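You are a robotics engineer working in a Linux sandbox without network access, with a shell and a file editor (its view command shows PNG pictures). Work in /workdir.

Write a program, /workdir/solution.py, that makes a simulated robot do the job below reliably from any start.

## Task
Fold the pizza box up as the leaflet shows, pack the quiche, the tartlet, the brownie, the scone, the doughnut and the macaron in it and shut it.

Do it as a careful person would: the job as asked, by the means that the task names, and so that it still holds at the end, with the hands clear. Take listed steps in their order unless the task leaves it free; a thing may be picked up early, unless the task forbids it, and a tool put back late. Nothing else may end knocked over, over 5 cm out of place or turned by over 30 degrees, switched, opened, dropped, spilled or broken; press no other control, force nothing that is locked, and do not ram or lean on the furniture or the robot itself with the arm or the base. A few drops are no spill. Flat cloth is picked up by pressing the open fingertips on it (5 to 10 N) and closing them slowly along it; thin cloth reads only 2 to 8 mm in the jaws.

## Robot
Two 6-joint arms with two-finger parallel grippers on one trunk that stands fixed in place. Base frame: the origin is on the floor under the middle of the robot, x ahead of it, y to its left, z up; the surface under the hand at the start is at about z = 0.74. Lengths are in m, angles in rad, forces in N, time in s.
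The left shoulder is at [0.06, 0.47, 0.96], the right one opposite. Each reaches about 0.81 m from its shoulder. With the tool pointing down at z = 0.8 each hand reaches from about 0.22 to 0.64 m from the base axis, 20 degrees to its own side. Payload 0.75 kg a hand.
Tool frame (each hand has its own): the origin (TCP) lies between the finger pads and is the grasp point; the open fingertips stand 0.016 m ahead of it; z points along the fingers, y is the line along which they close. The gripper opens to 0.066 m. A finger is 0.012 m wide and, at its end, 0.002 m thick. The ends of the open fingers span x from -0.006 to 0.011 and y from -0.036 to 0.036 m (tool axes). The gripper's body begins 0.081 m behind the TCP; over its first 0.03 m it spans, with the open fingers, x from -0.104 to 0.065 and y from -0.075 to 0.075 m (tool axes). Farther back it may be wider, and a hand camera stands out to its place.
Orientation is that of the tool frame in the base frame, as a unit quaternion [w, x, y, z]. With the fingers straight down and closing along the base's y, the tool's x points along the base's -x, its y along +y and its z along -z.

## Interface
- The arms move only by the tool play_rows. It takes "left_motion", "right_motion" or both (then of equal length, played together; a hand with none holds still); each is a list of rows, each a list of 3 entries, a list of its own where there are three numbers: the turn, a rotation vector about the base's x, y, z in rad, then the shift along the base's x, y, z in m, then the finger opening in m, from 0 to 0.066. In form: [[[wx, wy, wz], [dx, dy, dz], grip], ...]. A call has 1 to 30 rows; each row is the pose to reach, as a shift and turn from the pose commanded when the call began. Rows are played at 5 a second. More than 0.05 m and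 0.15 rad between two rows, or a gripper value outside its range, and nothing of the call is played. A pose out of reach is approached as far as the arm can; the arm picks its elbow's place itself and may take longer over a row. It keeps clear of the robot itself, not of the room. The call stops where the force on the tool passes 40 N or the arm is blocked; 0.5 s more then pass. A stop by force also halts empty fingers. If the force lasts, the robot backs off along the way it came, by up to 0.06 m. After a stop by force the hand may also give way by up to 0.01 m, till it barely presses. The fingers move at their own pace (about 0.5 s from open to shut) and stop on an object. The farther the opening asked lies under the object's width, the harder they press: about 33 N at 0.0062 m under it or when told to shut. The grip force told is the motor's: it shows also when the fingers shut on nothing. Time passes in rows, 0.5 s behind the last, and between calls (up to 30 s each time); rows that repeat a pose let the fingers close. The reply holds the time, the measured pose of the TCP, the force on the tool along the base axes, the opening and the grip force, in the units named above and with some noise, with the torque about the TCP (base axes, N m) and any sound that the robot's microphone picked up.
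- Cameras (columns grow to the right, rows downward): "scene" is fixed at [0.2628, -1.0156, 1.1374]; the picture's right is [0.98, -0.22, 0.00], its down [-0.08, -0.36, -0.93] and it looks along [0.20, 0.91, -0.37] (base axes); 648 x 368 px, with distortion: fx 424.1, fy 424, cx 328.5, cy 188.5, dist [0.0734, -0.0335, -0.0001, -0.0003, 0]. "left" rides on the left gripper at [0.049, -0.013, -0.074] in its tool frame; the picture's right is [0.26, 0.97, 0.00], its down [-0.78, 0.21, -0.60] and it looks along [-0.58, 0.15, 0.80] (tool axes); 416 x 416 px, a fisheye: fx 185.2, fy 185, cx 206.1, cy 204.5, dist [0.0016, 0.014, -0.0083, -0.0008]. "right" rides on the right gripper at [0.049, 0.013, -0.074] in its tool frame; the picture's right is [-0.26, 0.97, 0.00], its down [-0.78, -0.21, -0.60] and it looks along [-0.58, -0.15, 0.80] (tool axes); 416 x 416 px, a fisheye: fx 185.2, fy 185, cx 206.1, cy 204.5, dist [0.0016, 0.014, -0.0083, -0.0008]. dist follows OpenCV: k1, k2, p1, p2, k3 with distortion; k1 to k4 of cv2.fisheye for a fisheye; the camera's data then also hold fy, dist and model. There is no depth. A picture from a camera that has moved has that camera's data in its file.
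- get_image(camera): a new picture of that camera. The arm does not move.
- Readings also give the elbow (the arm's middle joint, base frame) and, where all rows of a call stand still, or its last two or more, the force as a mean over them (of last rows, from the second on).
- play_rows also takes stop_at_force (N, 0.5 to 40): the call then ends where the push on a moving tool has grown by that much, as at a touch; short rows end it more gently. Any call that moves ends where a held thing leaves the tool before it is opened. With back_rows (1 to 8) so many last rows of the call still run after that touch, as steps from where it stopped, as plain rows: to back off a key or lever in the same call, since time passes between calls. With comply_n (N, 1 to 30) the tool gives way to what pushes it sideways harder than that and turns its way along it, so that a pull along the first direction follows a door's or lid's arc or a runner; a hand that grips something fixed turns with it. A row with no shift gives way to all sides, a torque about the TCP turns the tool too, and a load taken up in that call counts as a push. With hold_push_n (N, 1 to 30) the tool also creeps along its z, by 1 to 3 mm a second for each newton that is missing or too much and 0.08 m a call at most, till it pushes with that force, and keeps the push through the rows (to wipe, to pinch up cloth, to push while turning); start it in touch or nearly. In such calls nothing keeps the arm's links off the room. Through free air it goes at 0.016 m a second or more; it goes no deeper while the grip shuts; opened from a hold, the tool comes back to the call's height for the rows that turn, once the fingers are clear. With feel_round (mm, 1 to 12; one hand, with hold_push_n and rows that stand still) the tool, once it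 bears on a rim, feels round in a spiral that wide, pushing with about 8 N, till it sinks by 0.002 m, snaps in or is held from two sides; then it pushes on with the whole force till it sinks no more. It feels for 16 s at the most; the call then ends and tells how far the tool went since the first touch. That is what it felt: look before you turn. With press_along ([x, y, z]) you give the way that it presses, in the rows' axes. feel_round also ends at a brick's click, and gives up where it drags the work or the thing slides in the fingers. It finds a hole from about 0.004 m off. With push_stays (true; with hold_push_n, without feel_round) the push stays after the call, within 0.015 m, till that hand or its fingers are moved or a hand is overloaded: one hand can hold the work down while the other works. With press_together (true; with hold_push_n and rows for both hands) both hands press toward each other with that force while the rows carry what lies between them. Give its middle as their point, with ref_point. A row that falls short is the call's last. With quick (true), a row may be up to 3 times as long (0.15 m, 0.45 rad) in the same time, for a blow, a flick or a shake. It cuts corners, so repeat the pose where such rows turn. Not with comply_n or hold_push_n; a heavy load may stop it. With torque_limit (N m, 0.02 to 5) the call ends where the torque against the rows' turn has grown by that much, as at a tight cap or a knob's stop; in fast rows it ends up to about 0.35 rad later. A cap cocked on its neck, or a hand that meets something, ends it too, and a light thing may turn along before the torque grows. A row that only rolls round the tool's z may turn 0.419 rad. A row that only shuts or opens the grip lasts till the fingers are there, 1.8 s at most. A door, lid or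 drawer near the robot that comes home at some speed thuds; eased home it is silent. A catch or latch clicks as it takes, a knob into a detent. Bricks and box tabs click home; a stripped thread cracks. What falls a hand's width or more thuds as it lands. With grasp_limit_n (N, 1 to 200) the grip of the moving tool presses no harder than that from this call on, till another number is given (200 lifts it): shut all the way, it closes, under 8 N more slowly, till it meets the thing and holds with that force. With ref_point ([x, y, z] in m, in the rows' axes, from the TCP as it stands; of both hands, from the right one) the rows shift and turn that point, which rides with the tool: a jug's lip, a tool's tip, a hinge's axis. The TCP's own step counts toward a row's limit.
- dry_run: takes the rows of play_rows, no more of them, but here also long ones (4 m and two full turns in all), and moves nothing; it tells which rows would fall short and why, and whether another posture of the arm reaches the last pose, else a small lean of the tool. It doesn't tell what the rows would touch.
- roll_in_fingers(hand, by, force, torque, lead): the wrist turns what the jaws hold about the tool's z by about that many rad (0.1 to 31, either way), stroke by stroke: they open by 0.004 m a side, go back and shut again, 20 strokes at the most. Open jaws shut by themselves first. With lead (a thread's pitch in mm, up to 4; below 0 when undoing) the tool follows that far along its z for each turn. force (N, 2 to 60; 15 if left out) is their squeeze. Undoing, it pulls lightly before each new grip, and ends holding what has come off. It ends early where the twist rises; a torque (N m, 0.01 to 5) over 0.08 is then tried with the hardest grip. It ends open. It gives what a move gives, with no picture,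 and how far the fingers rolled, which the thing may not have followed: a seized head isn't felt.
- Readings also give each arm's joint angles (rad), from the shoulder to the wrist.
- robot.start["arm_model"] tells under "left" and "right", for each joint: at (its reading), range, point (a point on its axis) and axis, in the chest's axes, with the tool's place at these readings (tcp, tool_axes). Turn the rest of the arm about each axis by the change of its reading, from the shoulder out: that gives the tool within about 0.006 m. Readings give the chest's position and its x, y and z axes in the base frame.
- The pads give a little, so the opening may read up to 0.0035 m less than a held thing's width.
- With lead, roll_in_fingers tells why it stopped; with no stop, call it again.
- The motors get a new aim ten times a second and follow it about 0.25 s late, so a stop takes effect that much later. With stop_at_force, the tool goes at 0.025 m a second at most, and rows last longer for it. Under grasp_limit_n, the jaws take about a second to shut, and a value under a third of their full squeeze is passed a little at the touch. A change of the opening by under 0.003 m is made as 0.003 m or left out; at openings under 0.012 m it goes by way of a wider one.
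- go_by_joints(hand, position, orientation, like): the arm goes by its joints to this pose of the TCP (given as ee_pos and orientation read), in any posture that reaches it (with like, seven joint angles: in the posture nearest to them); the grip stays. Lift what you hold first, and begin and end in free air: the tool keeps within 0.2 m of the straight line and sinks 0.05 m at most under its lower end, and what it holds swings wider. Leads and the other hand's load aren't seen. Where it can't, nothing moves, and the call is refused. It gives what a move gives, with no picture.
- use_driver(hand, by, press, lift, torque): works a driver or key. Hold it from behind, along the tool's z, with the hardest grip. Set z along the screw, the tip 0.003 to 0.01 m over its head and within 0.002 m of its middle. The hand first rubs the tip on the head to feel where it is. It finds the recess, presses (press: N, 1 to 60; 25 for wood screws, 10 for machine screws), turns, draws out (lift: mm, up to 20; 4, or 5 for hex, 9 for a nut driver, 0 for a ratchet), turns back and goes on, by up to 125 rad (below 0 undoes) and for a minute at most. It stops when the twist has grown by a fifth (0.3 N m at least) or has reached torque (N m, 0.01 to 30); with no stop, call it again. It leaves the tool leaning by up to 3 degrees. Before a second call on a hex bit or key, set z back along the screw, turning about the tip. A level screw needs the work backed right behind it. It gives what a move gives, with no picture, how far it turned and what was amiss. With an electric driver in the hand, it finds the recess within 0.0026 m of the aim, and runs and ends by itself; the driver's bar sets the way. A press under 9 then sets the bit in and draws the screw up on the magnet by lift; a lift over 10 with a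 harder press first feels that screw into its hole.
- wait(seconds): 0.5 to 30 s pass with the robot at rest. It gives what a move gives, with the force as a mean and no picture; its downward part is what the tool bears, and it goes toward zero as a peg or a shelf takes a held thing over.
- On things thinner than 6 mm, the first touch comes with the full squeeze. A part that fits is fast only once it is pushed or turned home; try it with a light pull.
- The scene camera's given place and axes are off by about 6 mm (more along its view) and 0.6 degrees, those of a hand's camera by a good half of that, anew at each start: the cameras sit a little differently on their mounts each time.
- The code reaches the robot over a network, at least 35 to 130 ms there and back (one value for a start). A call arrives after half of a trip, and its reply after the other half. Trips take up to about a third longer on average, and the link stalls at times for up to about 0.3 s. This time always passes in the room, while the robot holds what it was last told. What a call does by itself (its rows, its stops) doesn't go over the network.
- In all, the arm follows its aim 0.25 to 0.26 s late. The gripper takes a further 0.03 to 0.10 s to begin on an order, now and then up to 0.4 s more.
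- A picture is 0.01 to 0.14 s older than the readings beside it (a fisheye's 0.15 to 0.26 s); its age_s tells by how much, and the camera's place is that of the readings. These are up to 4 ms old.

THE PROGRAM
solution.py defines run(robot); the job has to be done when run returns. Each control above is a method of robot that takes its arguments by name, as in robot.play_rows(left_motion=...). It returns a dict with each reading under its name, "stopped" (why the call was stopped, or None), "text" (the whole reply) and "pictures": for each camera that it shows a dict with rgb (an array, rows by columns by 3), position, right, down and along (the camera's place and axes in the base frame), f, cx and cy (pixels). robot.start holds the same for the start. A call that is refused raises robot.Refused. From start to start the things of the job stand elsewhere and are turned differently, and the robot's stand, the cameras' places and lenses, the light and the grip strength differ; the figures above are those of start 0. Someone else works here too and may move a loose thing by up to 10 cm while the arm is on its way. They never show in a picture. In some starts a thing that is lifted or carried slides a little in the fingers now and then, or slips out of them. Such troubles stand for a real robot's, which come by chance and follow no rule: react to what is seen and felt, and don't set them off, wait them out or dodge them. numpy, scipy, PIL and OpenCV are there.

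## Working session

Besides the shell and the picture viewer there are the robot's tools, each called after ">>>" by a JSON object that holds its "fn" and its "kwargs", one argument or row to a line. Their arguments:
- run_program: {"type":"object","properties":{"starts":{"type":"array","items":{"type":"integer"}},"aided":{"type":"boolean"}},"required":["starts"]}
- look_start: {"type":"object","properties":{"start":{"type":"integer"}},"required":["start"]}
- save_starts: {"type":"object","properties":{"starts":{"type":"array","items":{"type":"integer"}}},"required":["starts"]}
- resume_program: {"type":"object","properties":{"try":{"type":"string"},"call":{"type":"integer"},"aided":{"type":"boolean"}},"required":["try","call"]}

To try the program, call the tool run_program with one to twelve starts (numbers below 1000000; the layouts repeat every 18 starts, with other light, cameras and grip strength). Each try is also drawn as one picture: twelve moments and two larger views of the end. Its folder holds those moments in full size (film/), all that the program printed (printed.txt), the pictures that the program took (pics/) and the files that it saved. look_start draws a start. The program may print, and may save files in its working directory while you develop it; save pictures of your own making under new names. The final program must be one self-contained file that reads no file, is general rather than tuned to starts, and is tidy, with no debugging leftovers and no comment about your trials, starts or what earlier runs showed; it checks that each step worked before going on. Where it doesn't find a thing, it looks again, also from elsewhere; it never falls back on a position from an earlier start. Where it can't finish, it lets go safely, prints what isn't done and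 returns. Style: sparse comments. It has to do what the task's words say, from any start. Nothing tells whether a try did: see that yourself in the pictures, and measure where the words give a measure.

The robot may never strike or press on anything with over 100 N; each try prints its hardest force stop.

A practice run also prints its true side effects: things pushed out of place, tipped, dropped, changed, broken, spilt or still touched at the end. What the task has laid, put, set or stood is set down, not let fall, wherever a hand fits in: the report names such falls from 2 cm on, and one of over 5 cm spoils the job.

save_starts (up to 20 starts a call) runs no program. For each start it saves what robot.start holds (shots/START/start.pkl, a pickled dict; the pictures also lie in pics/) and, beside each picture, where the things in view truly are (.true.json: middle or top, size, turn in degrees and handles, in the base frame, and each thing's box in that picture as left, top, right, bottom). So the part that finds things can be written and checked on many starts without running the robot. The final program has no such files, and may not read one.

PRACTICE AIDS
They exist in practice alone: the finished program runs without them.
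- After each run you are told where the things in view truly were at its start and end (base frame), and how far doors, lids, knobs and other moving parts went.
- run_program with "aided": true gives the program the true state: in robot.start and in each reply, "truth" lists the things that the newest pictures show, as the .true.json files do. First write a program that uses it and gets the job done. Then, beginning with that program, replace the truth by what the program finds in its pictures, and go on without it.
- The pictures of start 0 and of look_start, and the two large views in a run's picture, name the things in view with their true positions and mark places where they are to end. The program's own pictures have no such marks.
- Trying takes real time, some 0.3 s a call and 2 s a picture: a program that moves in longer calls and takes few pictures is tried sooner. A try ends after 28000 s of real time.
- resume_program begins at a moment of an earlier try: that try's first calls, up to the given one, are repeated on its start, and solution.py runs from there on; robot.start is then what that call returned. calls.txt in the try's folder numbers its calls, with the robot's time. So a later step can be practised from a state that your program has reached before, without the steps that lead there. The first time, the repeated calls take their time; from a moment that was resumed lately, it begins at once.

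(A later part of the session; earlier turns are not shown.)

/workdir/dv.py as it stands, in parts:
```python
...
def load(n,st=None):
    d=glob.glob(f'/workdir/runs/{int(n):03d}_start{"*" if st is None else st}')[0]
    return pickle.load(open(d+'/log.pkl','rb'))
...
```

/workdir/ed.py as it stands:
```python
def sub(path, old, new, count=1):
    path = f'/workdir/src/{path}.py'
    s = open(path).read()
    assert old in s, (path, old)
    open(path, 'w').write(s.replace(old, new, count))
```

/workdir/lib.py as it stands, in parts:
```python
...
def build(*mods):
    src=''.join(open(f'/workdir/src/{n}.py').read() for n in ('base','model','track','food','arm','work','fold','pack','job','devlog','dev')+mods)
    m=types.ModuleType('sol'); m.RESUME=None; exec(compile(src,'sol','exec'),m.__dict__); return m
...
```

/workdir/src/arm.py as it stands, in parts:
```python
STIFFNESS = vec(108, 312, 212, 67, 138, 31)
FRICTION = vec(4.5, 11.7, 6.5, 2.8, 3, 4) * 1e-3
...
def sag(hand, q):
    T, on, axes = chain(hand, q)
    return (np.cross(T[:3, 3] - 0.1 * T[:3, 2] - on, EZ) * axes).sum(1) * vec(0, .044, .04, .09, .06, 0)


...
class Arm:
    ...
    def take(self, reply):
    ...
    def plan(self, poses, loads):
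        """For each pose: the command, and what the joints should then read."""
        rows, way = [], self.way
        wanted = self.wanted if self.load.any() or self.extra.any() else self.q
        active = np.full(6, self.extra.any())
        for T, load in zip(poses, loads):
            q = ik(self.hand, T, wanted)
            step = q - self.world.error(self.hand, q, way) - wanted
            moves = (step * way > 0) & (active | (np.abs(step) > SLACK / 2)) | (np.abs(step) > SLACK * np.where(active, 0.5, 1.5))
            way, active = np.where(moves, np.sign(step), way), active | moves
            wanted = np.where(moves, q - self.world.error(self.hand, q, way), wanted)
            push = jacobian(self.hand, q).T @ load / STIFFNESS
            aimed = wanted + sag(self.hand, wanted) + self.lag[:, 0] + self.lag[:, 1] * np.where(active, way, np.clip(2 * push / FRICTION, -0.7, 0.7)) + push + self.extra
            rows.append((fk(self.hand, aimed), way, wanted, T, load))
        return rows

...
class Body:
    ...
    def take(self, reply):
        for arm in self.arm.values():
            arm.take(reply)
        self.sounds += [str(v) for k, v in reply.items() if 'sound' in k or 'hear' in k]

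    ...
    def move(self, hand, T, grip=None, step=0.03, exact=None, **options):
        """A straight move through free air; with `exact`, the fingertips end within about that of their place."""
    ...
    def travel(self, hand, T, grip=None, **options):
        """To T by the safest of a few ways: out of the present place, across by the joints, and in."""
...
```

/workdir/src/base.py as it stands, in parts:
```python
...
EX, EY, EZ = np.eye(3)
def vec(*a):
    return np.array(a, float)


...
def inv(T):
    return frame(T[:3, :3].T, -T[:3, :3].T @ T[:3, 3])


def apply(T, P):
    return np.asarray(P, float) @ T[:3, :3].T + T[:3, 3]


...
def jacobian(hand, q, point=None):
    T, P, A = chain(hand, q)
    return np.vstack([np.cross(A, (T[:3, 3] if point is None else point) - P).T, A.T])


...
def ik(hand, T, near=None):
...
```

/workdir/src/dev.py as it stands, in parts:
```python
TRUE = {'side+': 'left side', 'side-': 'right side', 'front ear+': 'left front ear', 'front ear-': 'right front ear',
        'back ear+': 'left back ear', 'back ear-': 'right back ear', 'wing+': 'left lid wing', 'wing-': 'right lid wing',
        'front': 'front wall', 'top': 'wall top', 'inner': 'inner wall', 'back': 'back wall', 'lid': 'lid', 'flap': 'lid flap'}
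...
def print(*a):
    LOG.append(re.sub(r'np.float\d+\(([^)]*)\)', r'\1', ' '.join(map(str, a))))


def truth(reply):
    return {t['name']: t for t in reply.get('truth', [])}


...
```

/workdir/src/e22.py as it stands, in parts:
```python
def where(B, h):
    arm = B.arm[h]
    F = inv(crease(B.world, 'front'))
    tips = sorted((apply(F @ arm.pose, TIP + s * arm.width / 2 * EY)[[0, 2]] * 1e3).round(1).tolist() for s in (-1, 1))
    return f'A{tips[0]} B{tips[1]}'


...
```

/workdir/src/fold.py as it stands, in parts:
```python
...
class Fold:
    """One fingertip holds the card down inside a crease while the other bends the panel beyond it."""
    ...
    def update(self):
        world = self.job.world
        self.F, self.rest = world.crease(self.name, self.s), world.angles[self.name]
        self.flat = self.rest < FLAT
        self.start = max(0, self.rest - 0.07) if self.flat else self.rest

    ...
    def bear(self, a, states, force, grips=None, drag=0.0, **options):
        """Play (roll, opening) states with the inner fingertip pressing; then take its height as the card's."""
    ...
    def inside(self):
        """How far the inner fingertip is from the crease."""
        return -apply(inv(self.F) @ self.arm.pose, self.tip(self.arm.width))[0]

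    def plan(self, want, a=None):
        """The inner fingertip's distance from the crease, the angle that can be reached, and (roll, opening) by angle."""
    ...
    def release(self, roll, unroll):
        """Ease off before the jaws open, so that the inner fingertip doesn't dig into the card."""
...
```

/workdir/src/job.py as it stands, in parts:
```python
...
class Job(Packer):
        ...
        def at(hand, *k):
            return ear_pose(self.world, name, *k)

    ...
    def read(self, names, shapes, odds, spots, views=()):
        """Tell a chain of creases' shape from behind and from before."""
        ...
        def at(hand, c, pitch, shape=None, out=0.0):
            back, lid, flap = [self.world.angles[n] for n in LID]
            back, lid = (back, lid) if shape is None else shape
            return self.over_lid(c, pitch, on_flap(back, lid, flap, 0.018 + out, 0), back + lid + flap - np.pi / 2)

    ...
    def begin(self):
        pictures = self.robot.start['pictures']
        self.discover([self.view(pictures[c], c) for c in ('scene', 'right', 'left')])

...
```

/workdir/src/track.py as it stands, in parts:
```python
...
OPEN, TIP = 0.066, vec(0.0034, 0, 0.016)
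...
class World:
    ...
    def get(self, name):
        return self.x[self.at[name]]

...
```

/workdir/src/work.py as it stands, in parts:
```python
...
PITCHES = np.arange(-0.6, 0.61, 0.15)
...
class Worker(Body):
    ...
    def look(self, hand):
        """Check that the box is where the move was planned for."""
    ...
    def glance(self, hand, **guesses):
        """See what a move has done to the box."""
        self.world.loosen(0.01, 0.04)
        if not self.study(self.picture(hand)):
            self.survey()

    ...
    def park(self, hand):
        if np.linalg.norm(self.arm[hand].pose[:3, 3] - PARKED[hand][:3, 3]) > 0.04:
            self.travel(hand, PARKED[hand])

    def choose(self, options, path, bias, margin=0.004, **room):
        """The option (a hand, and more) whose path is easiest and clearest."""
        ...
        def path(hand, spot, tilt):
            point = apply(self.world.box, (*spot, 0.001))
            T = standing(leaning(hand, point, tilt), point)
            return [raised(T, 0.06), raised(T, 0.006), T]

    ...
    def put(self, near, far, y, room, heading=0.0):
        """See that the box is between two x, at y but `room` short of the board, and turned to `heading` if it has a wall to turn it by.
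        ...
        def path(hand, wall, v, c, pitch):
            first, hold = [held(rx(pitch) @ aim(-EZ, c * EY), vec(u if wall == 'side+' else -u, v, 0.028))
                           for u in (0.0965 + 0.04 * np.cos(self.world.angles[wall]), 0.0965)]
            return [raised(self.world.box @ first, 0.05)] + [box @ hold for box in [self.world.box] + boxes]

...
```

```bash
cd /workdir; cat > src/x8.py <<'E'


def stroke(B, name, roll0=-0.045, squeeze=14, upto=0.42, drag=10, press=27, nip=0.016, lag=0.0, dt=0.035, first=6, hold=0, s=-0.01, da=0):
    label = f'## {name} roll0 {roll0} sq {squeeze} drag {drag} press {press} lag {lag} hold {hold} s {s}'
    B.put(*((0.41, 0.425, -0.13, 0.15) if name == 'wing-' else (0.39, 0.42, -0.09, 0.15, -0.5)))
    B.park('left')
    how = B.choose(product(['right'], (-1, 1), PITCHES, [s]), lambda *k: Fold(B, name, *k).path(3.1),
                   lambda hand, c, pitch, s: abs(pitch) * 8 + 3 * abs(s), skip=[name], width=0.04)
    f = Fold(B, name, *how)
    arm = f.arm
    B.travel('right', f.at(f.plan(3.1)[0], 0.035, 0, OPEN), OPEN)
    B.look('right')
    f.update()
    a, end, state = f.plan(3.1, f.plan(3.1)[0] + da)
    w, roll = state(f.start)[1], roll0
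    wide = min(OPEN, w + 0.005)
    B.move('right', f.at(a, 0.009, roll, wide), wide, exact=0.0015)
    f.bear(a, [(roll, wide)] * 3, [1, 4, 6])
    f.bear(a, [(roll, x) for x in (wide, wide, w + 0.002, w, w)], press, [wide] + [0] * 4, grasp_limit_n=6)
    out = []

    def say():
        R = inv(f.F) @ arm.pose
        tips = [apply(R, TIP + s * f.c * arm.width / 2 * EY) * 1e3 for s in (-1, 1)]
        now = truth(B.robot.log[-1][2]).get('pizza box ' + TRUE[name], {'now': np.nan})['now']
        over = 41.8 * np.sin(np.radians(now)) - (tips[1][2] - tips[0][2])
        out.append(f'{now:.1f}/o{over:.1f}/w{arm.width * 1e3:.1f}/g{arm.squeeze:.0f}')
    say()
    below = roll - state(f.start)[0]
    a, end, state = f.plan(f.start + 1, np.clip(f.inside(), 0.002, a))
    chunks = [(vec(0.03, 0.06, 0.07, 0.07), first)] + [(vec(t - dt / 2, t), squeeze) for t in np.arange(0.07, upto, dt)]
    for angles, sq in chunks:
        states = [(r + below - lag * min(1, (t - 0.07) / 0.1) * (t > 0.07), x) for t, (r, x) in zip(angles, map(state, angles))]
        grips = [min(x - nip, max(arm.grip, arm.width - 0.002)) for _, x in states]
        f.bear(a, states, press, grips, drag, grasp_limit_n=float(sq))
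        say()
        if hold and 0.19 < angles[-1] < 0.19 + dt:
            B.take(B.robot.wait(seconds=hold))
            say()
        if not (arm.squeeze > 2 or arm.width > states[-1][1] - 0.012):
            break
    ok = arm.squeeze > 3
    f.release(max(0, states[-1][0]), False)
    B.glance('right')
    say()
    print(label, f'a{a * 1e3:.0f}', 'HELD' if ok else '')
    print('#  ', *out)
    return ok


def job(robot):
    B = begin(robot, Job)
    for kw in (dict(squeeze=4, drag=0, first=4), dict(squeeze=8, drag=0), dict(squeeze=14, drag=0), dict(squeeze=14, hold=30), dict(squeeze=22, drag=0, press=34)):
        if stroke(B, 'wing+', **kw):
            break
    print('.\n.\n.\n.'.replace('\n', ' ')); print('.'); print('.'); print('.')
E
./mk.py x8 113_start35@624 | cut -c1-80
```

```text
/workdir/runs/113_start35 624 ['clock']
```

>>> {"fn": "resume_program", "kwargs": {
  "try": "113_start35",
  "call": 624,
  "aided": true
}}

```text
start 35: the program ran to its end; ended at 1150 s after 78 calls; force stops 0; side effects: tartbox flap is still touched; picture: runs/116_start35/film.png
truly, at the start (base frame, m): pizza box middle [0.394, -0.216, 0.741], turned 166.0 degrees; quiche middle [0.491, 0.295, 0.759], turned -146.0 degrees; pizza box inside top [0.394, -0.217, 0.743], turned 166.0 degrees; tartlet middle [0.423, 0.249, 0.759], turned -146.0 degrees; brownie middle [0.537, 0.226, 0.76], turned -146.0 degrees; scone middle [0.469, 0.181, 0.763], turned -146.0 degrees; doughnut middle [0.582, 0.158, 0.761], turned -146.0 degrees; macaron middle [0.514, 0.113, 0.761], turned -146.0 degrees; pizza box right front ear middle [0.306, -0.063, 0.741], turned to -0.0 degrees (shut 90.0, open 0.0); pizza box right side middle [0.276, -0.187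, 0.741], turned to 0.0 degrees (shut 90.0, open 0.0); pizza box front wall middle [0.424, -0.092, 0.741], turned to -0.0 degrees (shut 90.0, open 0.0); pizza box wall top middle [0.431, -0.065, 0.741], turned to -0.0 degrees (shut 90.0, open 0.0); pizza box inner wall middle [0.437, -0.038, 0.741], turned to 0.0 degrees (shut 90.0, open 0.0); pastry board middle [0.503, 0.204, 0.745], turned -146.0 degrees; pizza box right back ear middle [0.247, -0.31, 0.741], turned to 0.0 degrees (shut 90.0, open 0.0); pizza box left front ear middle [0.542, -0.12, 0.741], turned to -0.0 degrees (shut 90.0, open 0.0)
truly, at the end (base frame, m): pizza box middle [0.387, -0.103, 0.742], turned 157.0 degrees; quiche middle [0.491, 0.295, 0.759], turned -146.0 degrees; pizza box inside top [0.386, -0.104, 0.743], turned 157.0 degrees; tartlet middle [0.423, 0.249, 0.759], turned -146.0 degrees; brownie middle [0.537, 0.226, 0.76], turned -146.0 degrees; scone middle [0.469, 0.181, 0.763], turned -146.0 degrees; doughnut middle [0.582, 0.158, 0.761], turned -146.0 degrees; macaron middle [0.514, 0.113, 0.761], turned -146.0 degrees; pizza box left lid wing middle [0.391, -0.378, 0.744], turned to 8.4 degrees (shut 90.0, open 0.0); pizza box lid middle [0.29, -0.331, 0.741], turned to 0.0 degrees (shut 90.0, open 0.0); pizza box lid flap middle [0.248, -0.43, 0.759], turned to 59.6 degrees (shut 90.0, open 0.0); pizza box right lid wing middle [0.206, -0.299, 0.761], turned to 95.2 degrees (shut 90.0, open 0.0); pizza box left back ear middle [0.412, -0.221, 0.767], turned to 88.7 degrees (shut 90.0, open 0.0); pizza box back wall middle [0.337, -0.22, 0.742], turned to -0.0 degrees (shut 90.0, open 0.0); pizza box right back ear middle [0.285, -0.166, 0.767], turned to 90.6 degrees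 (shut 90.0, open 0.0); pizza box left side middle [0.476, -0.141, 0.767], turned to 89.1 degrees (shut 90.0, open 0.0)
truly, parts that move: pizza box right front ear turns from 90 (shut) to 0 (open) degrees: -0 at the start, -0 to -0 on the way, -0 at the end; pizza box right side turns from 90 (shut) to 0 (open) degrees: 0 at the start, 0 to 89.1 on the way, 89.1 at the end; pizza box front wall turns from 90 (shut) to 0 (open) degrees: -0 at the start, -0 to 89.4 on the way, 89.4 at the end; pizza box wall top turns from 90 (shut) to 0 (open) degrees: -0 at the start, -0 to 88.8 on the way, 88.8 at the end; pizza box inner wall turns from 90 (shut) to 0 (open) degrees: 0 at the start, 0 to 90.3 on the way, 90.3 at the end; pizza box right back ear turns from 90 (shut) to 0 (open) degrees: 0 at the start, 0 to 90.7 on the way, 90.6 at the end; pizza box left front ear turns from 90 (shut) to 0 (open) degrees: -0 at the start, -0 to -0 on the way, -0 at the end; pizza box right lid wing turns from 90 (shut) to 0 (open) degrees: 95.3 at the start, 95.1 to 95.3 on the way, 95.2 at the end
702 calls, cpu 6
. . . .
.
.
.
```

```bash
cd /workdir; grep '^#' runs/116*/log.txt
```

```text
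## wing+ roll0 -0.045 sq 4 drag 0 press 27 lag 0.0 hold 0 s -0.01 a16 
#   0.9/o2.6/w57.7/g6 4.3/o2.7/w57.7/g4 4.1/o2.6/w57.7/g5 5.9/o2.5/w57.5/g5 0.8/o-2.5/w55.4/g0 0.8/o-2.5/w43.7/g1 0.8/o0.6/w66.0/g0
## wing+ roll0 -0.045 sq 8 drag 0 press 27 lag 0.0 hold 0 s -0.01 a16 
#   0.8/o2.8/w60.3/g5 3.3/o1.8/w55.4/g5 3.2/o1.8/w55.4/g8 5.2/o1.7/w55.4/g8 0.7/o-2.6/w52.0/g0 0.7/o-2.9/w42.9/g0 0.7/o0.7/w65.8/g0
## wing+ roll0 -0.045 sq 14 drag 0 press 27 lag 0.0 hold 0 s -0.01 a15 
#   2.0/o3.4/w60.3/g5 5.3/o3.4/w60.3/g4 5.0/o3.3/w60.1/g12 7.6/o3.3/w59.8/g13 9.7/o3.4/w59.8/g12 11.4/o3.3/w59.8/g12 13.6/o3.3/w59.5/g11 15.8/o3.3/w59.3/g12 17.7/o3.3/w59.0/g12 19.3/o3.1/w57.7/g8 3.5/o-5.4/w40.0/g0 3.5/o2.9/w66.0/g0
## wing+ roll0 -0.045 sq 14 drag 10 press 27 lag 0.0 hold 30 s -0.01 a15 HELD
#   4.8/o5.6/w59.0/g6 8.4/o5.6/w58.8/g5 8.2/o5.6/w58.5/g13 10.1/o5.8/w58.5/g12 12.5/o5.7/w58.5/g12 14.5/o5.7/w58.2/g11 16.6/o5.6/w58.0/g11 16.8/o5.6/w57.7/g12 18.7/o5.7/w57.7/g12 20.5/o5.5/w57.5/g11 22.6/o5.6/w57.2/g11 24.6/o5.6/w56.9/g12 24.7/o5.8/w49.9/g7 8.4/o6.7/w65.5/g0
```

```bash
cd /workdir; python3 - <<'E'
s=open('src/x8.py').read()
s=s.replace("""    chunks = [(vec(0.03, 0.06, 0.07, 0.07), first)] + [(vec(t - dt / 2, t), squeeze) for t in np.arange(0.07, upto, dt)]
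    for angles, sq in chunks:""","""    chunks = [(vec(0.03, 0.06, 0.07, 0.07), first)] + [(np.r_[t, np.linspace(t, t + 0.155, rows)], q) for t, q in zip(0.07 + 0.155 * np.arange(6), squeeze)]
    for angles, sq in chunks:""").replace("da=0):","da=0, rows=5):").replace("hold {hold}","rows {rows}").replace("""        if hold and 0.19 < angles[-1] < 0.19 + dt:
            B.take(B.robot.wait(seconds=hold))
            say()
""","").replace("g{arm.squeeze:.0f}'","g{arm.squeeze:.0f}/F{np.hypot(*arm.force[:2]):.0f},{arm.force[2]:.0f}/x{tips[0][0]:.0f}'")
s=s[:s.index('def job')]+'''def job(robot):
    B = begin(robot, Job)
    for name in ('wing-', 'wing+'):
        for kw in VARIANTS:
            if stroke(B, name, **kw):
                break
    print('.'); print('.'); print('.'); print('.')


VARIANTS = [dict(squeeze=(14, 14, 9, 9, 5, 5), rows=14), dict(squeeze=(17, 17, 12, 9, 5, 5), rows=14, press=34)]
'''
open('src/x8.py','w').write(s)
E
./mk.py x8 113_start35@491 | cut -c1-80
```

```text
/workdir/runs/113_start35 491 ['clock']
```

>>> {"fn": "resume_program", "kwargs": {
  "try": "113_start35",
  "call": 491,
  "aided": true
}}

```text
start 35: the program ran to its end; ended at 890 s after 59 calls; force stops 0; side effects: none; picture: runs/117_start35/film.png
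truly, at the start (base frame, m): pizza box middle [0.394, -0.216, 0.741], turned 166.0 degrees; quiche middle [0.491, 0.295, 0.759], turned -146.0 degrees; pizza box inside top [0.394, -0.217, 0.743], turned 166.0 degrees; tartlet middle [0.423, 0.249, 0.759], turned -146.0 degrees; brownie middle [0.537, 0.226, 0.76], turned -146.0 degrees; scone middle [0.469, 0.181, 0.763], turned -146.0 degrees; doughnut middle [0.582, 0.158, 0.761], turned -146.0 degrees; macaron middle [0.514, 0.113, 0.761], turned -146.0 degrees; pizza box right front ear middle [0.306, -0.063, 0.741], turned to -0.0 degrees (shut 90.0, open 0.0); pizza box right side middle [0.276, -0.187, 0.741], turned to 0.0 degrees (shut 90.0, open 0.0); pizza box front wall middle [0.424, -0.092, 0.741], turned to -0.0 degrees (shut 90.0, open 0.0); pizza box wall top middle [0.431, -0.065, 0.741], turned to -0.0 degrees (shut 90.0, open 0.0); pizza box inner wall middle [0.437, -0.038, 0.741], turned to 0.0 degrees (shut 90.0, open 0.0); pastry board middle [0.503, 0.204, 0.745], turned -146.0 degrees; pizza box right back ear middle [0.247, -0.31, 0.741], turned to 0.0 degrees (shut 90.0, open 0.0); pizza box left front ear middle [0.542, -0.12, 0.741], turned to -0.0 degrees (shut 90.0, open 0.0)
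truly, at the end (base frame, m): pizza box middle [0.413, -0.113, 0.741], turned 152.0 degrees; quiche middle [0.491, 0.295, 0.759], turned -146.0 degrees; pizza box inside top [0.413, -0.115, 0.743], turned 152.0 degrees; tartlet middle [0.423, 0.249, 0.759], turned -146.0 degrees; brownie middle [0.537, 0.226, 0.76], turned -146.0 degrees; scone middle [0.469, 0.181, 0.763], turned -146.0 degrees; doughnut middle [0.582, 0.158, 0.761], turned -146.0 degrees; macaron middle [0.514, 0.113, 0.761], turned -146.0 degrees; pizza box left lid wing middle [0.394, -0.388, 0.742], turned to 2.2 degrees (shut 90.0, open 0.0); pizza box lid middle [0.297, -0.332, 0.741], turned to -0.0 degrees (shut 90.0, open 0.0); pizza box lid flap middle [0.246, -0.427, 0.759], turned to 58.1 degrees (shut 90.0, open 0.0); pizza box back wall middle [0.354, -0.225, 0.741], turned to -0.0 degrees (shut 90.0, open 0.0); pizza box left back ear middle [0.428, -0.233, 0.767], turned to 88.9 degrees (shut 90.0, open 0.0); pizza box right lid wing middle [0.199, -0.284, 0.751], turned to 29.3 degrees (shut 90.0, open 0.0); pizza box right back ear middle [0.307, -0.167, 0.767], turned to 90.8 degrees (shut 90.0, open 0.0); pizza box left side middle [0.499, -0.159, 0.767], turned to 89.1 degrees (shut 90.0, open 0.0)
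truly, parts that move: pizza box right front ear turns from 90 (shut) to 0 (open) degrees: -0 at the start, -5.9 to 172 on the way, 89.6 at the end; pizza box right side turns from 90 (shut) to 0 (open) degrees: 0 at the start, 0 to 137.4 on the way, 89.2 at the end; pizza box front wall turns from 90 (shut) to 0 (open) degrees: -0 at the start, -0.1 to 91.6 on the way, 89.4 at the end; pizza box wall top turns from 90 (shut) to 0 (open) degrees: -0 at the start, -0.3 to 96.9 on the way, 88.9 at the end; pizza box inner wall turns from 90 (shut) to 0 (open) degrees: 0 at the start, 0 to 109.3 on the way, 90.3 at the end; pizza box right back ear turns from 90 (shut) to 0 (open) degrees: 0 at the start, -5.9 to 172 on the way, 90.8 at the end; pizza box left front ear turns from 90 (shut) to 0 (open) degrees: -0 at the start, -6 to 172 on the way, 89.6 at the end; pizza box back wall turns from 90 (shut) to 0 (open) degrees: -0 at the start, -1.4 to 1.3 on the way, -0 at the end
550 calls, cpu 6
.
.
.
.
```

```bash
cd /workdir; grep '^#' runs/117*/log.txt
```

```text
## wing- roll0 -0.045 sq (14, 14, 9, 9, 5, 5) drag 10 press 27 lag 0.0 rows 14 s -0.01 a13 HELD
#   0.3/o2.3/w58.0/g4/F5,28/x-13 4.1/o2.8/w58.0/g4/F10,27/x-15 13.1/o2.7/w57.2/g11/F13,28/x-16 22.8/o2.9/w56.4/g11/F10,27/x-16 32.0/o3.0/w55.4/g9/F9,26/x-17 41.5/o3.0/w53.8/g8/F8,28/x-17 50.9/o3.0/w52.3/g4/F7,27/x-17 60.6/o3.3/w49.9/g4/F7,27/x-17 29.4/o20.4/w66.0/g0/F2,0/x-65
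## wing+ roll0 -0.045 sq (14, 14, 9, 9, 5, 5) drag 10 press 27 lag 0.0 rows 14 s -0.01 a14 
#   1.4/o3.2/w55.9/g4/F6,11/x-14 4.6/o3.3/w55.6/g6/F11,12/x-16 13.4/o3.3/w55.1/g11/F11,10/x-16 0.1/o-8.7/w39.8/g0/F7,14/x-15 0.1/o0.1/w66.0/g0/F2,-1/x-67
## wing+ roll0 -0.045 sq (17, 17, 12, 9, 5, 5) drag 10 press 34 lag 0.0 rows 14 s -0.01 a16 
#   0.7/o2.9/w60.6/g6/F6,16/x-16 4.2/o2.8/w60.6/g5/F12,17/x-17 13.3/o2.7/w59.8/g15/F13,17/x-17 2.2/o-7.0/w39.8/g0/F5,22/x-16 2.2/o2.3/w66.0/g0/F1,-1/x-67
```

```bash
cd /workdir; python3 - <<'E'
s=open('src/x8.py').read()
s=s[:s.index('def job')]+'''def job(robot):
    B = begin(robot, Job)
    for name in ('wing+',):
        for kw in VARIANTS:
            if stroke(B, name, **kw):
                break
    print('.'); print('.'); print('.'); print('.')


VARIANTS = [dict(squeeze=(18, 18, 14, 9, 5, 5), rows=5, press=42), dict(squeeze=(18, 18, 14, 9, 5, 5), rows=14, press=42)]
'''
open('src/x8.py','w').write(s)
E
./mk.py x8 113_start35@624 | cut -c1-80
```

```text
/workdir/runs/113_start35 624 ['clock']
```

>>> {"fn": "resume_program", "kwargs": {
  "try": "113_start35",
  "call": 624,
  "aided": true
}}

```text
start 35: the program ran to its end; ended at 1021 s after 14 calls; force stops 1, the hardest at 45 N; side effects: tartbox lid is still touched; picture: runs/118_start35/film.png
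truly, at the start (base frame, m): pizza box middle [0.394, -0.216, 0.741], turned 166.0 degrees; quiche middle [0.491, 0.295, 0.759], turned -146.0 degrees; pizza box inside top [0.394, -0.217, 0.743], turned 166.0 degrees; tartlet middle [0.423, 0.249, 0.759], turned -146.0 degrees; brownie middle [0.537, 0.226, 0.76], turned -146.0 degrees; scone middle [0.469, 0.181, 0.763], turned -146.0 degrees; doughnut middle [0.582, 0.158, 0.761], turned -146.0 degrees; macaron middle [0.514, 0.113, 0.761], turned -146.0 degrees; pizza box right front ear middle [0.306, -0.063, 0.741], turned to -0.0 degrees (shut 90.0, open 0.0); pizza box right side middle [0.276, -0.187, 0.741], turned to 0.0 degrees (shut 90.0, open 0.0); pizza box front wall middle [0.424, -0.092, 0.741], turned to -0.0 degrees (shut 90.0, open 0.0); pizza box wall top middle [0.431, -0.065, 0.741], turned to -0.0 degrees (shut 90.0, open 0.0); pizza box inner wall middle [0.437, -0.038, 0.741], turned to 0.0 degrees (shut 90.0, open 0.0); pastry board middle [0.503, 0.204, 0.745], turned -146.0 degrees; pizza box right back ear middle [0.247, -0.31, 0.741], turned to 0.0 degrees (shut 90.0, open 0.0); pizza box left front ear middle [0.542, -0.12, 0.741], turned to -0.0 degrees (shut 90.0, open 0.0)
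truly, at the end (base frame, m): pizza box middle [0.411, -0.111, 0.742], turned 152.0 degrees; quiche middle [0.491, 0.295, 0.759], turned -146.0 degrees; pizza box inside top [0.41, -0.112, 0.743], turned 152.0 degrees; tartlet middle [0.423, 0.249, 0.759], turned -146.0 degrees; brownie middle [0.537, 0.226, 0.76], turned -146.0 degrees; scone middle [0.469, 0.181, 0.763], turned -146.0 degrees; doughnut middle [0.582, 0.158, 0.761], turned -146.0 degrees; macaron middle [0.514, 0.113, 0.761], turned -146.0 degrees; pizza box left lid wing middle [0.394, -0.386, 0.742], turned to 0.4 degrees (shut 90.0, open 0.0); pizza box lid middle [0.296, -0.331, 0.741], turned to 0.1 degrees (shut 90.0, open 0.0); pizza box lid flap middle [0.247, -0.426, 0.759], turned to 57.7 degrees (shut 90.0, open 0.0); pizza box left back ear middle [0.427, -0.23, 0.767], turned to 88.8 degrees (shut 90.0, open 0.0); pizza box back wall middle [0.353, -0.223, 0.742], turned to -0.1 degrees (shut 90.0, open 0.0); pizza box right lid wing middle [0.215, -0.292, 0.761], turned to 95.2 degrees (shut 90.0, open 0.0); pizza box right back ear middle [0.305, -0.166, 0.767], turned to 90.7 degrees (shut 90.0, open 0.0); pizza box left side middle [0.497, -0.156, 0.767], turned to 89.1 degrees (shut 90.0, open 0.0)
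truly, parts that move: pizza box right front ear turns from 90 (shut) to 0 (open) degrees: -0 at the start, -0 to -0 on the way, -0 at the end; pizza box right side turns from 90 (shut) to 0 (open) degrees: 0 at the start, 0 to 89.1 on the way, 89.1 at the end; pizza box front wall turns from 90 (shut) to 0 (open) degrees: -0 at the start, -0 to 89.4 on the way, 89.4 at the end; pizza box wall top turns from 90 (shut) to 0 (open) degrees: -0 at the start, -0 to 88.8 on the way, 88.8 at the end; pizza box inner wall turns from 90 (shut) to 0 (open) degrees: 0 at the start, 0 to 90.3 on the way, 90.3 at the end; pizza box right back ear turns from 90 (shut) to 0 (open) degrees: 0 at the start, 0 to 90.7 on the way, 90.7 at the end; pizza box left front ear turns from 90 (shut) to 0 (open) degrees: -0 at the start, -0 to -0 on the way, -0 at the end; pizza box right lid wing turns from 90 (shut) to 0 (open) degrees: 95.3 at the start, 95.2 to 95.3 on the way, 95.2 at the end
638 calls, cpu 2
  stop right in row 2 (right hand): the force on the tool passed 
Traceback (most recent call last):
  File "solution.py", line 2298, in run
    job(robot)
    ~~~^^^^^^^
  File "solution.py", line 2366, in job
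    if stroke(B, name, **kw):
       ~~~~~~^^^^^^^^^^^^^^^
  File "solution.py", line 2333, in stroke
    f.bear(a, [(roll, x) for x in (wide, wide, w + 0.002, w, w)], press, [wide] + [0] * 4, grasp_limit_n=6)
    ~~~~~~^^^^^^^^^^^^^^^^^^^^^^^^^^^^^^^^^^^^^^^^^^^^^^^^^^^^^^^^^^^^^^^^^^^^^^^^^^^^^^^^^^^^^^^^^^^^^^^^^
  File "solution.py", line 1421, in bear
    self.job.play(self.hand, poses, widths if grips is None else grips, loads, **options)
    ~~~~~~~~~~~~~^^^^^^^^^^^^^^^^^^^^^^^^^^^^^^^^^^^^^^^^^^^^^^^^^^^^^^^^^^^^^^^^^^^^^^^^
  File "solution.py", line 979, in play
    raise Trouble(stop)
<run_path>.Trouble: stopped in row 2 (right hand): the force on the tool passed its limit at 45 N (the readings are from after the stop); the commanded pose is now the measured one
```

```bash
cd /workdir; grep '^#' runs/118*/log.txt
```

```text
(no output)
```

```bash
cd /workdir; cat src/devlog.py | head -70; cat lib.py | head -20
```

```text
import pickle as _pk, base64 as _b64, copy as _cp


class Logged:
    def __init__(self, robot):
        self.r, self.log, self.states, self.first = robot, [], {}, 0
        self.start, self.Refused = robot.start, robot.Refused
        self.log.append(('start', {}, robot.start, None))
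        self.note, self.B = None, None

    def __getattr__(self, name):
        def call(**kw):
            if self.B is not None:
                self.states[self.count] = freeze(self.B)
            r = getattr(self.r, name)(**kw)
            self.log.append((name, kw, r, self.note))
            self.note = None
            return r
        return call

    @property
    def count(self):
        return self.first + len(self.log) - 1

    def save(self):
        if self.B is not None:
            self.states[self.count] = freeze(self.B)
        _pk.dump(self.log, open('log.pkl', 'wb'))
        _pk.dump((self.first, self.states), open('states.pkl', 'wb'))


def freeze(B):
    d = {k: v for k, v in vars(B).items() if k not in ('robot', 'world', 'arm')}
    return _pk.dumps(dict(body=d, world={k: v for k, v in vars(B.world).items() if k != 'debug'},
                          arm={h: {k: v for k, v in vars(a).items() if k != 'world'} for h, a in B.arm.items()}))


def thaw(cls, robot, text):
    first, raw = _pk.loads(_b64.b64decode(text))
    s = _pk.loads(raw)
    B = cls.__new__(cls)
    s['body'].pop('packed', None)
    vars(B).update(s['body'])
    B.robot, B.world, B.arm = robot, World(), {}
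    vars(B.world).update(s['world'])
    for h in HANDS:
        a = B.arm[h] = Arm.__new__(Arm)
        vars(a).update(s['arm'][h])
        a.world = B.world
        vars(a).setdefault('extra', np.zeros(6))
    robot.first = first
    vars(B).setdefault('fixtures', [])
    vars(B).setdefault('slack', 1.0)
    vars(B).setdefault('held', None)
    vars(B).setdefault('unsettled', None)
    vars(B).setdefault('placed', {})
    B.touch_ups = dict.fromkeys(HINGES, 0) | vars(B).get('touch_ups', {})
    if B.arm['right'].grip > 0: B.held = None
    return B
from dv import *
import types,time
def build(*mods):
    src=''.join(open(f'/workdir/src/{n}.py').read() for n in ('base','model','track','food','arm','work','fold','pack','job','devlog','dev')+mods)
    m=types.ModuleType('sol'); m.RESUME=None; exec(compile(src,'sol','exec'),m.__dict__); return m
def views(m,run,st=None):
    d=glob.glob(f'/workdir/runs/{int(run):03d}_start{"*" if st is None else st}')[0]
    L=pickle.load(open(d+'/log.pkl','rb')); first,S=pickle.load(open(d+'/states.pkl','rb'))
    for s in shots(L):
        n=s['i']+first
        if n not in S: continue
        a=pickle.loads(S[n]); W=m.World(); vars(W).update(a['world'])
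        if s['cam']=='scene': v=m.View(s['pic'],'scene')
        else:
            k=a['arm'][s['cam']]; v=m.View(s['pic'],s['cam'],k['q'],k['way'],k['read'])
        sp=np.vstack([m.whole_arm(h,W.tool(h,k['q'],k['way'],k['read']),k['width']) for h,k in a['arm'].items() if h!=s['cam']])
        v.mask(W.camera(v),sp,*(() if s['cam']=='scene' else (W.mount(s['cam']),a['arm'][s['cam']]['width'])))
        yield n,W,v,{k:np.radians(s['truth']['pizza box '+t]['now']) for k,t in m.TRUE.items() if 'pizza box '+t in s['truth']},a,s
```

```bash
cd /workdir; cat > t47.py <<'E'
import sys,glob,pickle,numpy as np
from lib import build
m=build()
np.set_printoptions(precision=1,suppress=True,linewidth=200)
d=glob.glob(f'/workdir/runs/{sys.argv[1]}*')[0]
first,S=pickle.load(open(d+'/states.pkl','rb'))
prev=None
for k in map(int,sys.argv[2:]):
    a=pickle.loads(S[k])['arm']['right']; b=pickle.loads(S[k-1])['arm']['right']
    # S[k] holds the readings after call k and the plan of call k+1
    q=a['q']; J=m.jacobian('right',q); Ji=np.linalg.inv(J.T)
    comp=m.STIFFNESS*b['lag'][:,1]*b['way']
    print(k,'F',a['force'],'load',b['load'][:3],'way',b['way'],'dq',(a['q']-b['q'])*1e3,'err',(b['wanted']-q)*1e3)
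    print('    comp z',-Ji[2]*comp,'x',-Ji[0]*comp,' bias',-(Ji@(m.STIFFNESS*b['lag'][:,0]))[:3],'err',-(Ji@(m.STIFFNESS*(b['wanted']-q)))[:3])
E
python3 t47.py 113_start35 585 586 587 588 589 649 650 663 664; python3 t47.py 110_start15 523 524 525 526
```

```text
585 F [-5.5  1.4 28.8] load [  0.  -0. -27.] way [-1.  1. -1. -1.  1. -1.] dq [ 1.   1.5 -2.2 -1.   9.   0.4] err [-2.2  1.5 -5.2 -5.2  4.6  0. ]
    comp z [-0.  14.7  0.1  0.  -1.4 -0. ] x [-0.6 -5.7 -5.   0.  -0.6 -0.3]  bias [0.4 0.6 1. ] err [-5.8 -1.9 -0.5]
586 F [-11.6  -1.3  28.5] load [ 10.   -0.2 -27. ] way [-1.  1. -1.  1.  1. -1.] dq [-16.3   9.9 -35.4  55.5  68.6 -67.1] err [-2.1  0.9 -1.3  1.5  1.2 -4.1]
    comp z [ 0.  14.1  0.   0.1 -1.4  0. ] x [-0.6 -5.9 -5.1  0.  -0.7 -0.2]  bias [0.5 0.5 1. ] err [-2.2  0.5  0.5]
587 F [-11.2  -1.3  27.2] load [ 10.   -0.2 -27. ] way [-1.  1. -1.  1.  1. -1.] dq [ -68.1   80.1 -172.2  115.5  307.  -160.6] err [-2.1 -2.9  3.3  4.2 -4.8 -8.1]
    comp z [ 0.  12.   0.   0.1 -1.2  0.1] x [-0.4 -6.5 -5.5  0.1 -0.7 -0.1]  bias [0.6 0.4 0.8] err [ 5.3  2.9 -0.5]
588 F [-11.1  -1.1  26.6] load [ 10.   -0.2 -27. ] way [-1.  1. -1.  1.  1. -1.] dq [ -53.9  115.5 -180.4   43.9  283.9  -72.3] err [ 0.5  0.   0.9  0.3 -2.8 -3.4]
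    comp z [-0.  10.7  0.2  0.1 -1.   0.1] x [-0.3 -6.8 -5.9  0.1 -0.8 -0. ]  bias [0.6 0.3 0.7] err [1.6 0.4 1.1]
589 F [-9.8 -0.1 26.6] load [ 10.   -0.2 -27. ] way [-1.  1. -1.  1.  1. -1.] dq [ -38.4  149.2 -196.6   23.5  279.9  -32.6] err [ 0.8 -2.3  2.3 -1.1 -2.9 -4. ]
    comp z [ 0.   9.9  0.5  0.  -0.8  0.1] x [-0.2 -7.1 -6.4  0.1 -0.9  0. ]  bias [0.7 0.3 0.6] err [ 4.4  1.2 -1.1]
649 F [ 6.5  0.2 10.6] load [ -0.   0. -27.] way [ 1. -1.  1.  1. -1.  1.] dq [  7.2 -11.1  19.7  -3.4 -20.4  13.8] err [ 3.9  1.7 -4.9  6.2 18.5 -5.3]
    comp z [ -0.  -10.4  -0.    0.1   1.1  -0.1] x [0.3 6.9 5.8 0.  0.8 0.1]  bias [2.6 0.8 0.5] err [-10.   -3.3  -5.5]
650 F [11.8 -1.1 13.2] load [ -8.9   4.6 -27. ] way [ 1. -1.  1. -1. -1.  1.] dq [ 20.3 -17.   27.2 -49.3 -37.4  55.9] err [ 1.   3.7 -6.2 -2.3  8.8  2.1]
    comp z [ -0.  -10.5  -0.   -0.    1.1  -0. ] x [ 0.3  6.8  5.7 -0.   0.8  0.1]  bias [2.5 0.9 0.6] err [-9.5 -3.4 -0.2]
663 F [7.4 2.4 9.6] load [ -0.   0. -27.] way [ 1. -1.  1.  1. -1. -1.] dq [  4.6 -11.8  21.5   5.6 -23.8  -0.8] err [ 5.6  0.8 -3.6 -5.6 20.7  0.8]
    comp z [  0.  -10.4  -0.    0.1   1.1   0.1] x [ 0.3  6.9  5.8  0.   0.8 -0.1]  bias [ 2.   1.  -0.8] err [-9.  -4.  -7.4]
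664 F [13.  -0.3 11.4] load [ -8.9   4.5 -27. ] way [ 1. -1.  1. -1. -1.  1.] dq [ 21.9 -15.   24.  -59.  -31.9  70.1] err [ 0.9  0.8 -1.5 -5.   5.2 -0.7]
    comp z [  0.  -10.5  -0.   -0.    1.1  -0. ] x [ 0.3  6.8  5.7 -0.   0.8  0.1]  bias [ 1.9  1.  -0.8] err [-3.1 -1.2 -1.4]
523 F [10.3 -1.3 17.1] load [ -8.8   4.7 -27. ] way [ 1. -1.  1. -1. -1.  1.] dq [ 16.6 -16.2  27.4 -44.7 -39.3  53.1] err [  3.8  -0.1  -1.5 -13.4   1.6   8.8]
    comp z [-0.  -9.7 -0.  -0.   1.1 -0. ] x [ 0.4  6.5  6.1 -0.   0.8  0.1]  bias [-1.9  0.6  3.2] err [-1.3 -2.3 -0.9]
524 F [12.  -1.4 15.4] load [ -8.8   4.7 -27. ] way [ 1. -1.  1. -1. -1.  1.] dq [ 107.6  -70.5  135.8 -424.8 -179.9  484.6] err [  3.1   3.3  -1.9 -20.8   0.7  14.6]
    comp z [ -0.  -10.7   0.    0.4   1.2   0.4] x [0.6 5.9 5.7 0.3 0.6 0.4]  bias [-2.5  0.5  2.7] err [ 0.9 -3.5  7.8]
525 F [ 7.  -1.7 26.3] load [ -8.8   4.7 -27. ] way [ 1.  1.  1. -1.  1.  1.] dq [ 134.7  -16.5  111.9 -721.4   -4.4  815.3] err [ -0.9   5.5  -1.7 -10.4   5.9   0.6]
    comp z [-0.  11.9 -0.2  1.  -0.6  1. ] x [ 0.9 -5.   5.1  0.4 -0.1  0.7]  bias [-2.9 -0.6  1.7] err [-1.9 -0.7  9.7]
526 F [ 7.3  0.1 25.7] load [ -8.8   4.7 -27. ] way [ 1.  1.  1. -1.  1.  1.] dq [ 149.2   49.    78.1 -449.7  198.4  579.5] err [-1.   6.6 -2.9 -3.2 12.2 -5.3]
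    comp z [ 0.  13.3 -0.7  0.7 -0.   0.8] x [ 1.2 -3.4  4.5  0.1  0.3  0.4]  bias [-2.  -1.   2.5] err [-3.4 -3.7  8.3]
```

```bash
cd /workdir; cat > t48.py <<'E'
import sys,glob,pickle,numpy as np
from lib import build
m=build()
np.set_printoptions(precision=2,suppress=True,linewidth=200)
for run in sys.argv[1:]:
  d=glob.glob(f'/workdir/runs/{run}*')[0]
  first,S=pickle.load(open(d+'/states.pkl','rb')); L=pickle.load(open(d+'/log.pkl','rb'))
  rows=[];loaded=[]
  for k in range(2,max(S)):
    n,kw,r,_=L[k-first]
    if n!='play_rows' or 'right_motion' not in kw or r['stopped']: continue
    a=pickle.loads(S[k])['arm']['right']; b=pickle.loads(S[k-1])['arm']['right']
    q=a['q']; J=m.jacobian('right',q)
    tau=-J.T@np.r_[r['right_wrist_force'],r['right_ft_torque']]
    beh=m.ik('right',a['command'],q)-q-m.sag('right',q)
    moved=np.abs(q-b['q'])
    if not b['load'].any() and a['read'][2,3]>0.83: rows.append((tau,beh,b['way'],moved))
    elif b['load'][2]<-20: loaded.append((tau,beh,b['way'],moved,J.T@b['load']))
  print(run,len(rows),len(loaded))
  for j in (1,2):
    X=np.array([(t[j],be[j]*m.STIFFNESS[j],w[j]) for t,be,w,mv in rows if mv[j]>0.02])
    Y=np.array([(t[j],be[j]*m.STIFFNESS[j],w[j],l[j]) for t,be,w,mv,l in loaded if mv[j]>0.02])
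    for w in (1,-1):
        x=X[X[:,2]==w]; y=Y[Y[:,2]==w]
        print(' joint',j+1,'way',w,'free n',len(x),'tau read',np.median(x[:,0]).round(2),'K*behind',np.median(x[:,1]).round(2),'| loaded n',len(y),'tau read, K*behind, asked',np.median(y[:,[0,1,3]],0))
E
python3 t48.py 113_start35 110_start15 113_start18 110_start13
```

```text
113_start35 106 128
 joint 2 way 1 free n 20 tau read -0.06 K*behind 4.31 | loaded n 30 tau read, K*behind, asked [ 6.73 10.9   8.2 ]
 joint 2 way -1 free n 45 tau read -0.31 K*behind -3.32 | loaded n 33 tau read, K*behind, asked [ 6.96  8.37 11.48]
 joint 3 way 1 free n 29 tau read 0.77 K*behind 1.59 | loaded n 52 tau read, K*behind, asked [5.56 6.76 7.32]
 joint 3 way -1 free n 34 tau read -0.36 K*behind -1.42 | loaded n 38 tau read, K*behind, asked [1.12 0.22 1.8 ]
110_start15 88 82
 joint 2 way 1 free n 19 tau read -0.01 K*behind 4.06 | loaded n 27 tau read, K*behind, asked [ 7.5  11.34  8.6 ]
 joint 2 way -1 free n 36 tau read -0.44 K*behind -3.23 | loaded n 15 tau read, K*behind, asked [ 8.2  10.24 12.1 ]
 joint 3 way 1 free n 21 tau read 0.61 K*behind 1.63 | loaded n 28 tau read, K*behind, asked [6.22 7.01 5.9 ]
 joint 3 way -1 free n 31 tau read -0.38 K*behind -1.38 | loaded n 25 tau read, K*behind, asked [1.1  0.5  2.18]
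113_start18 95 88
 joint 2 way 1 free n 22 tau read 0.12 K*behind 3.55 | loaded n 26 tau read, K*behind, asked [ 7.28 11.71  8.27]
 joint 2 way -1 free n 41 tau read -0.38 K*behind -3.44 | loaded n 20 tau read, K*behind, asked [ 7.5   8.99 12.1 ]
 joint 3 way 1 free n 27 tau read 0.67 K*behind 1.76 | loaded n 35 tau read, K*behind, asked [5.58 6.78 5.75]
 joint 3 way -1 free n 33 tau read -0.54 K*behind -1.55 | loaded n 25 tau read, K*behind, asked [ 0.62 -0.84  2.11]
110_start13 91 92
 joint 2 way 1 free n 24 tau read 0.07 K*behind 3.78 | loaded n 31 tau read, K*behind, asked [ 7.39 11.65  8.28]
 joint 2 way -1 free n 37 tau read -0.5 K*behind -3.31 | loaded n 18 tau read, K*behind, asked [ 8.15  9.98 12.01]
 joint 3 way 1 free n 23 tau read 0.64 K*behind 2.24 | loaded n 36 tau read, K*behind, asked [6.1  7.74 5.95]
 joint 3 way -1 free n 34 tau read -0.43 K*behind -1.63 | loaded n 33 tau read, K*behind, asked [ 0.9  -0.08  2.  ]
```

```bash
cd /workdir; cp src/arm.py src/arm_v5.py; python3 - <<'E'
import sys; sys.path.insert(0,'/workdir')
from ed import sub
sub('arm', """            aimed = wanted + sag(self.hand, wanted) + self.lag[:, 0] + self.lag[:, 1] * np.where(active, way, np.clip(2 * push / FRICTION, -0.7, 0.7)) + push + self.extra
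""", """            # Friction gives no help to a joint that yields to a heavy load.
            rubbing = np.where(active, way * (way * push > -2 * FRICTION), np.clip(2 * push / FRICTION, -0.7, 0.7))
            aimed = wanted + sag(self.hand, wanted) + self.lag[:, 0] + self.lag[:, 1] * rubbing + push + self.extra
""")
s=open('src/x8.py').read()
s=s[:s.index('VARIANTS = ')]+'''VARIANTS = [dict(squeeze=(14, 14, 9, 9, 5, 5), rows=5), dict(squeeze=(14, 14, 9, 9, 5, 5), rows=14), dict(squeeze=(17, 17, 12, 9, 5, 5), rows=14, press=32)]
'''
open('src/x8.py','w').write(s)
E
cat ed.py; ./mk.py x8 113_start35@624 | cut -c1-80
```

```text
def sub(path, old, new, count=1):
    path = f'/workdir/src/{path}.py'
    s = open(path).read()
    assert old in s, (path, old)
    open(path, 'w').write(s.replace(old, new, count))
/workdir/runs/113_start35 624 ['clock']
```

>>> {"fn": "resume_program", "kwargs": {
  "try": "113_start35",
  "call": 624,
  "aided": true
}}

```text
start 35: the program ran to its end; ended at 1095 s after 46 calls; force stops 0; side effects: none; picture: runs/119_start35/film.png
truly, at the start (base frame, m): pizza box middle [0.394, -0.216, 0.741], turned 166.0 degrees; quiche middle [0.491, 0.295, 0.759], turned -146.0 degrees; pizza box inside top [0.394, -0.217, 0.743], turned 166.0 degrees; tartlet middle [0.423, 0.249, 0.759], turned -146.0 degrees; brownie middle [0.537, 0.226, 0.76], turned -146.0 degrees; scone middle [0.469, 0.181, 0.763], turned -146.0 degrees; doughnut middle [0.582, 0.158, 0.761], turned -146.0 degrees; macaron middle [0.514, 0.113, 0.761], turned -146.0 degrees; pizza box right front ear middle [0.306, -0.063, 0.741], turned to -0.0 degrees (shut 90.0, open 0.0); pizza box right side middle [0.276, -0.187, 0.741],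 turned to 0.0 degrees (shut 90.0, open 0.0); pizza box front wall middle [0.424, -0.092, 0.741], turned to -0.0 degrees (shut 90.0, open 0.0); pizza box wall top middle [0.431, -0.065, 0.741], turned to -0.0 degrees (shut 90.0, open 0.0); pizza box inner wall middle [0.437, -0.038, 0.741], turned to 0.0 degrees (shut 90.0, open 0.0); pastry board middle [0.503, 0.204, 0.745], turned -146.0 degrees; pizza box right back ear middle [0.247, -0.31, 0.741], turned to 0.0 degrees (shut 90.0, open 0.0); pizza box left front ear middle [0.542, -0.12, 0.741], turned to -0.0 degrees (shut 90.0, open 0.0)
truly, at the end (base frame, m): pizza box middle [0.409, -0.113, 0.742], turned 153.0 degrees; quiche middle [0.491, 0.295, 0.759], turned -146.0 degrees; pizza box inside top [0.408, -0.114, 0.743], turned 153.0 degrees; tartlet middle [0.423, 0.249, 0.759], turned -146.0 degrees; brownie middle [0.537, 0.226, 0.76], turned -146.0 degrees; scone middle [0.469, 0.181, 0.763], turned -146.0 degrees; doughnut middle [0.582, 0.158, 0.761], turned -146.0 degrees; macaron middle [0.514, 0.113, 0.761], turned -146.0 degrees; pizza box left lid wing middle [0.393, -0.388, 0.745], turned to 10.7 degrees (shut 90.0, open 0.0); pizza box lid middle [0.296, -0.334, 0.741], turned to 0.1 degrees (shut 90.0, open 0.0); pizza box lid flap middle [0.247, -0.429, 0.759], turned to 58.1 degrees (shut 90.0, open 0.0); pizza box right lid wing middle [0.214, -0.296, 0.761], turned to 95.1 degrees (shut 90.0, open 0.0); pizza box back wall middle [0.351, -0.226, 0.742], turned to -0.1 degrees (shut 90.0, open 0.0); pizza box left back ear middle [0.425, -0.232, 0.767], turned to 88.8 degrees (shut 90.0, open 0.0); pizza box right back ear middle [0.303, -0.169, 0.767], turned to 90.7 degrees (shut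 90.0, open 0.0); pizza box left side middle [0.495, -0.157, 0.767], turned to 89.1 degrees (shut 90.0, open 0.0)
truly, parts that move: pizza box right front ear turns from 90 (shut) to 0 (open) degrees: -0 at the start, -0 to -0 on the way, -0 at the end; pizza box right side turns from 90 (shut) to 0 (open) degrees: 0 at the start, 0 to 89.2 on the way, 89.1 at the end; pizza box front wall turns from 90 (shut) to 0 (open) degrees: -0 at the start, -0 to 89.4 on the way, 89.4 at the end; pizza box wall top turns from 90 (shut) to 0 (open) degrees: -0 at the start, -0 to 88.8 on the way, 88.8 at the end; pizza box inner wall turns from 90 (shut) to 0 (open) degrees: 0 at the start, 0 to 90.3 on the way, 90.3 at the end; pizza box right back ear turns from 90 (shut) to 0 (open) degrees: 0 at the start, 0 to 90.7 on the way, 90.7 at the end; pizza box left front ear turns from 90 (shut) to 0 (open) degrees: -0 at the start, -0 to -0 on the way, -0 at the end; pizza box right lid wing turns from 90 (shut) to 0 (open) degrees: 95.3 at the start, 95.1 to 95.3 on the way, 95.1 at the end
670 calls, cpu 5
.
.
.
.
```

```bash
cd /workdir; grep '^#' runs/119*/log.txt
```

```text
## wing+ roll0 -0.045 sq (14, 14, 9, 9, 5, 5) drag 10 press 27 lag 0.0 rows 5 s -0.01 a19 
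#   1.0/o3.4/w60.8/g5/F5,14/x-19 4.4/o3.3/w60.8/g6/F11,23/x-20 13.1/o3.3/w60.3/g12/F12,20/x-19 0.2/o-8.7/w44.2/g0/F5,25/x-19 0.2/o0.1/w66.0/g0/F2,-1/x-70
## wing+ roll0 -0.045 sq (14, 14, 9, 9, 5, 5) drag 10 press 27 lag 0.0 rows 14 s -0.01 a16 
#   0.8/o3.1/w60.6/g4/F7,14/x-16 4.5/o3.0/w60.3/g4/F14,17/x-17 13.7/o3.0/w59.8/g12/F14,19/x-17 0.4/o-8.1/w39.3/g0/F4,23/x-16 0.4/o0.5/w66.0/g0/F3,-1/x-67
## wing+ roll0 -0.045 sq (17, 17, 12, 9, 5, 5) drag 10 press 32 lag 0.0 rows 14 s -0.01 a15 
#   0.9/o3.1/w60.6/g4/F7,19/x-15 4.8/o3.0/w60.3/g6/F14,25/x-16 13.7/o3.2/w59.8/g16/F13,22/x-16 23.0/o2.9/w59.0/g13/F14,22/x-16 32.3/o2.6/w57.7/g11/F11,28/x-16 10.7/o-7.3/w34.3/g0/F7,25/x-16 10.7/o8.2/w66.0/g0/F3,-0/x-68
```

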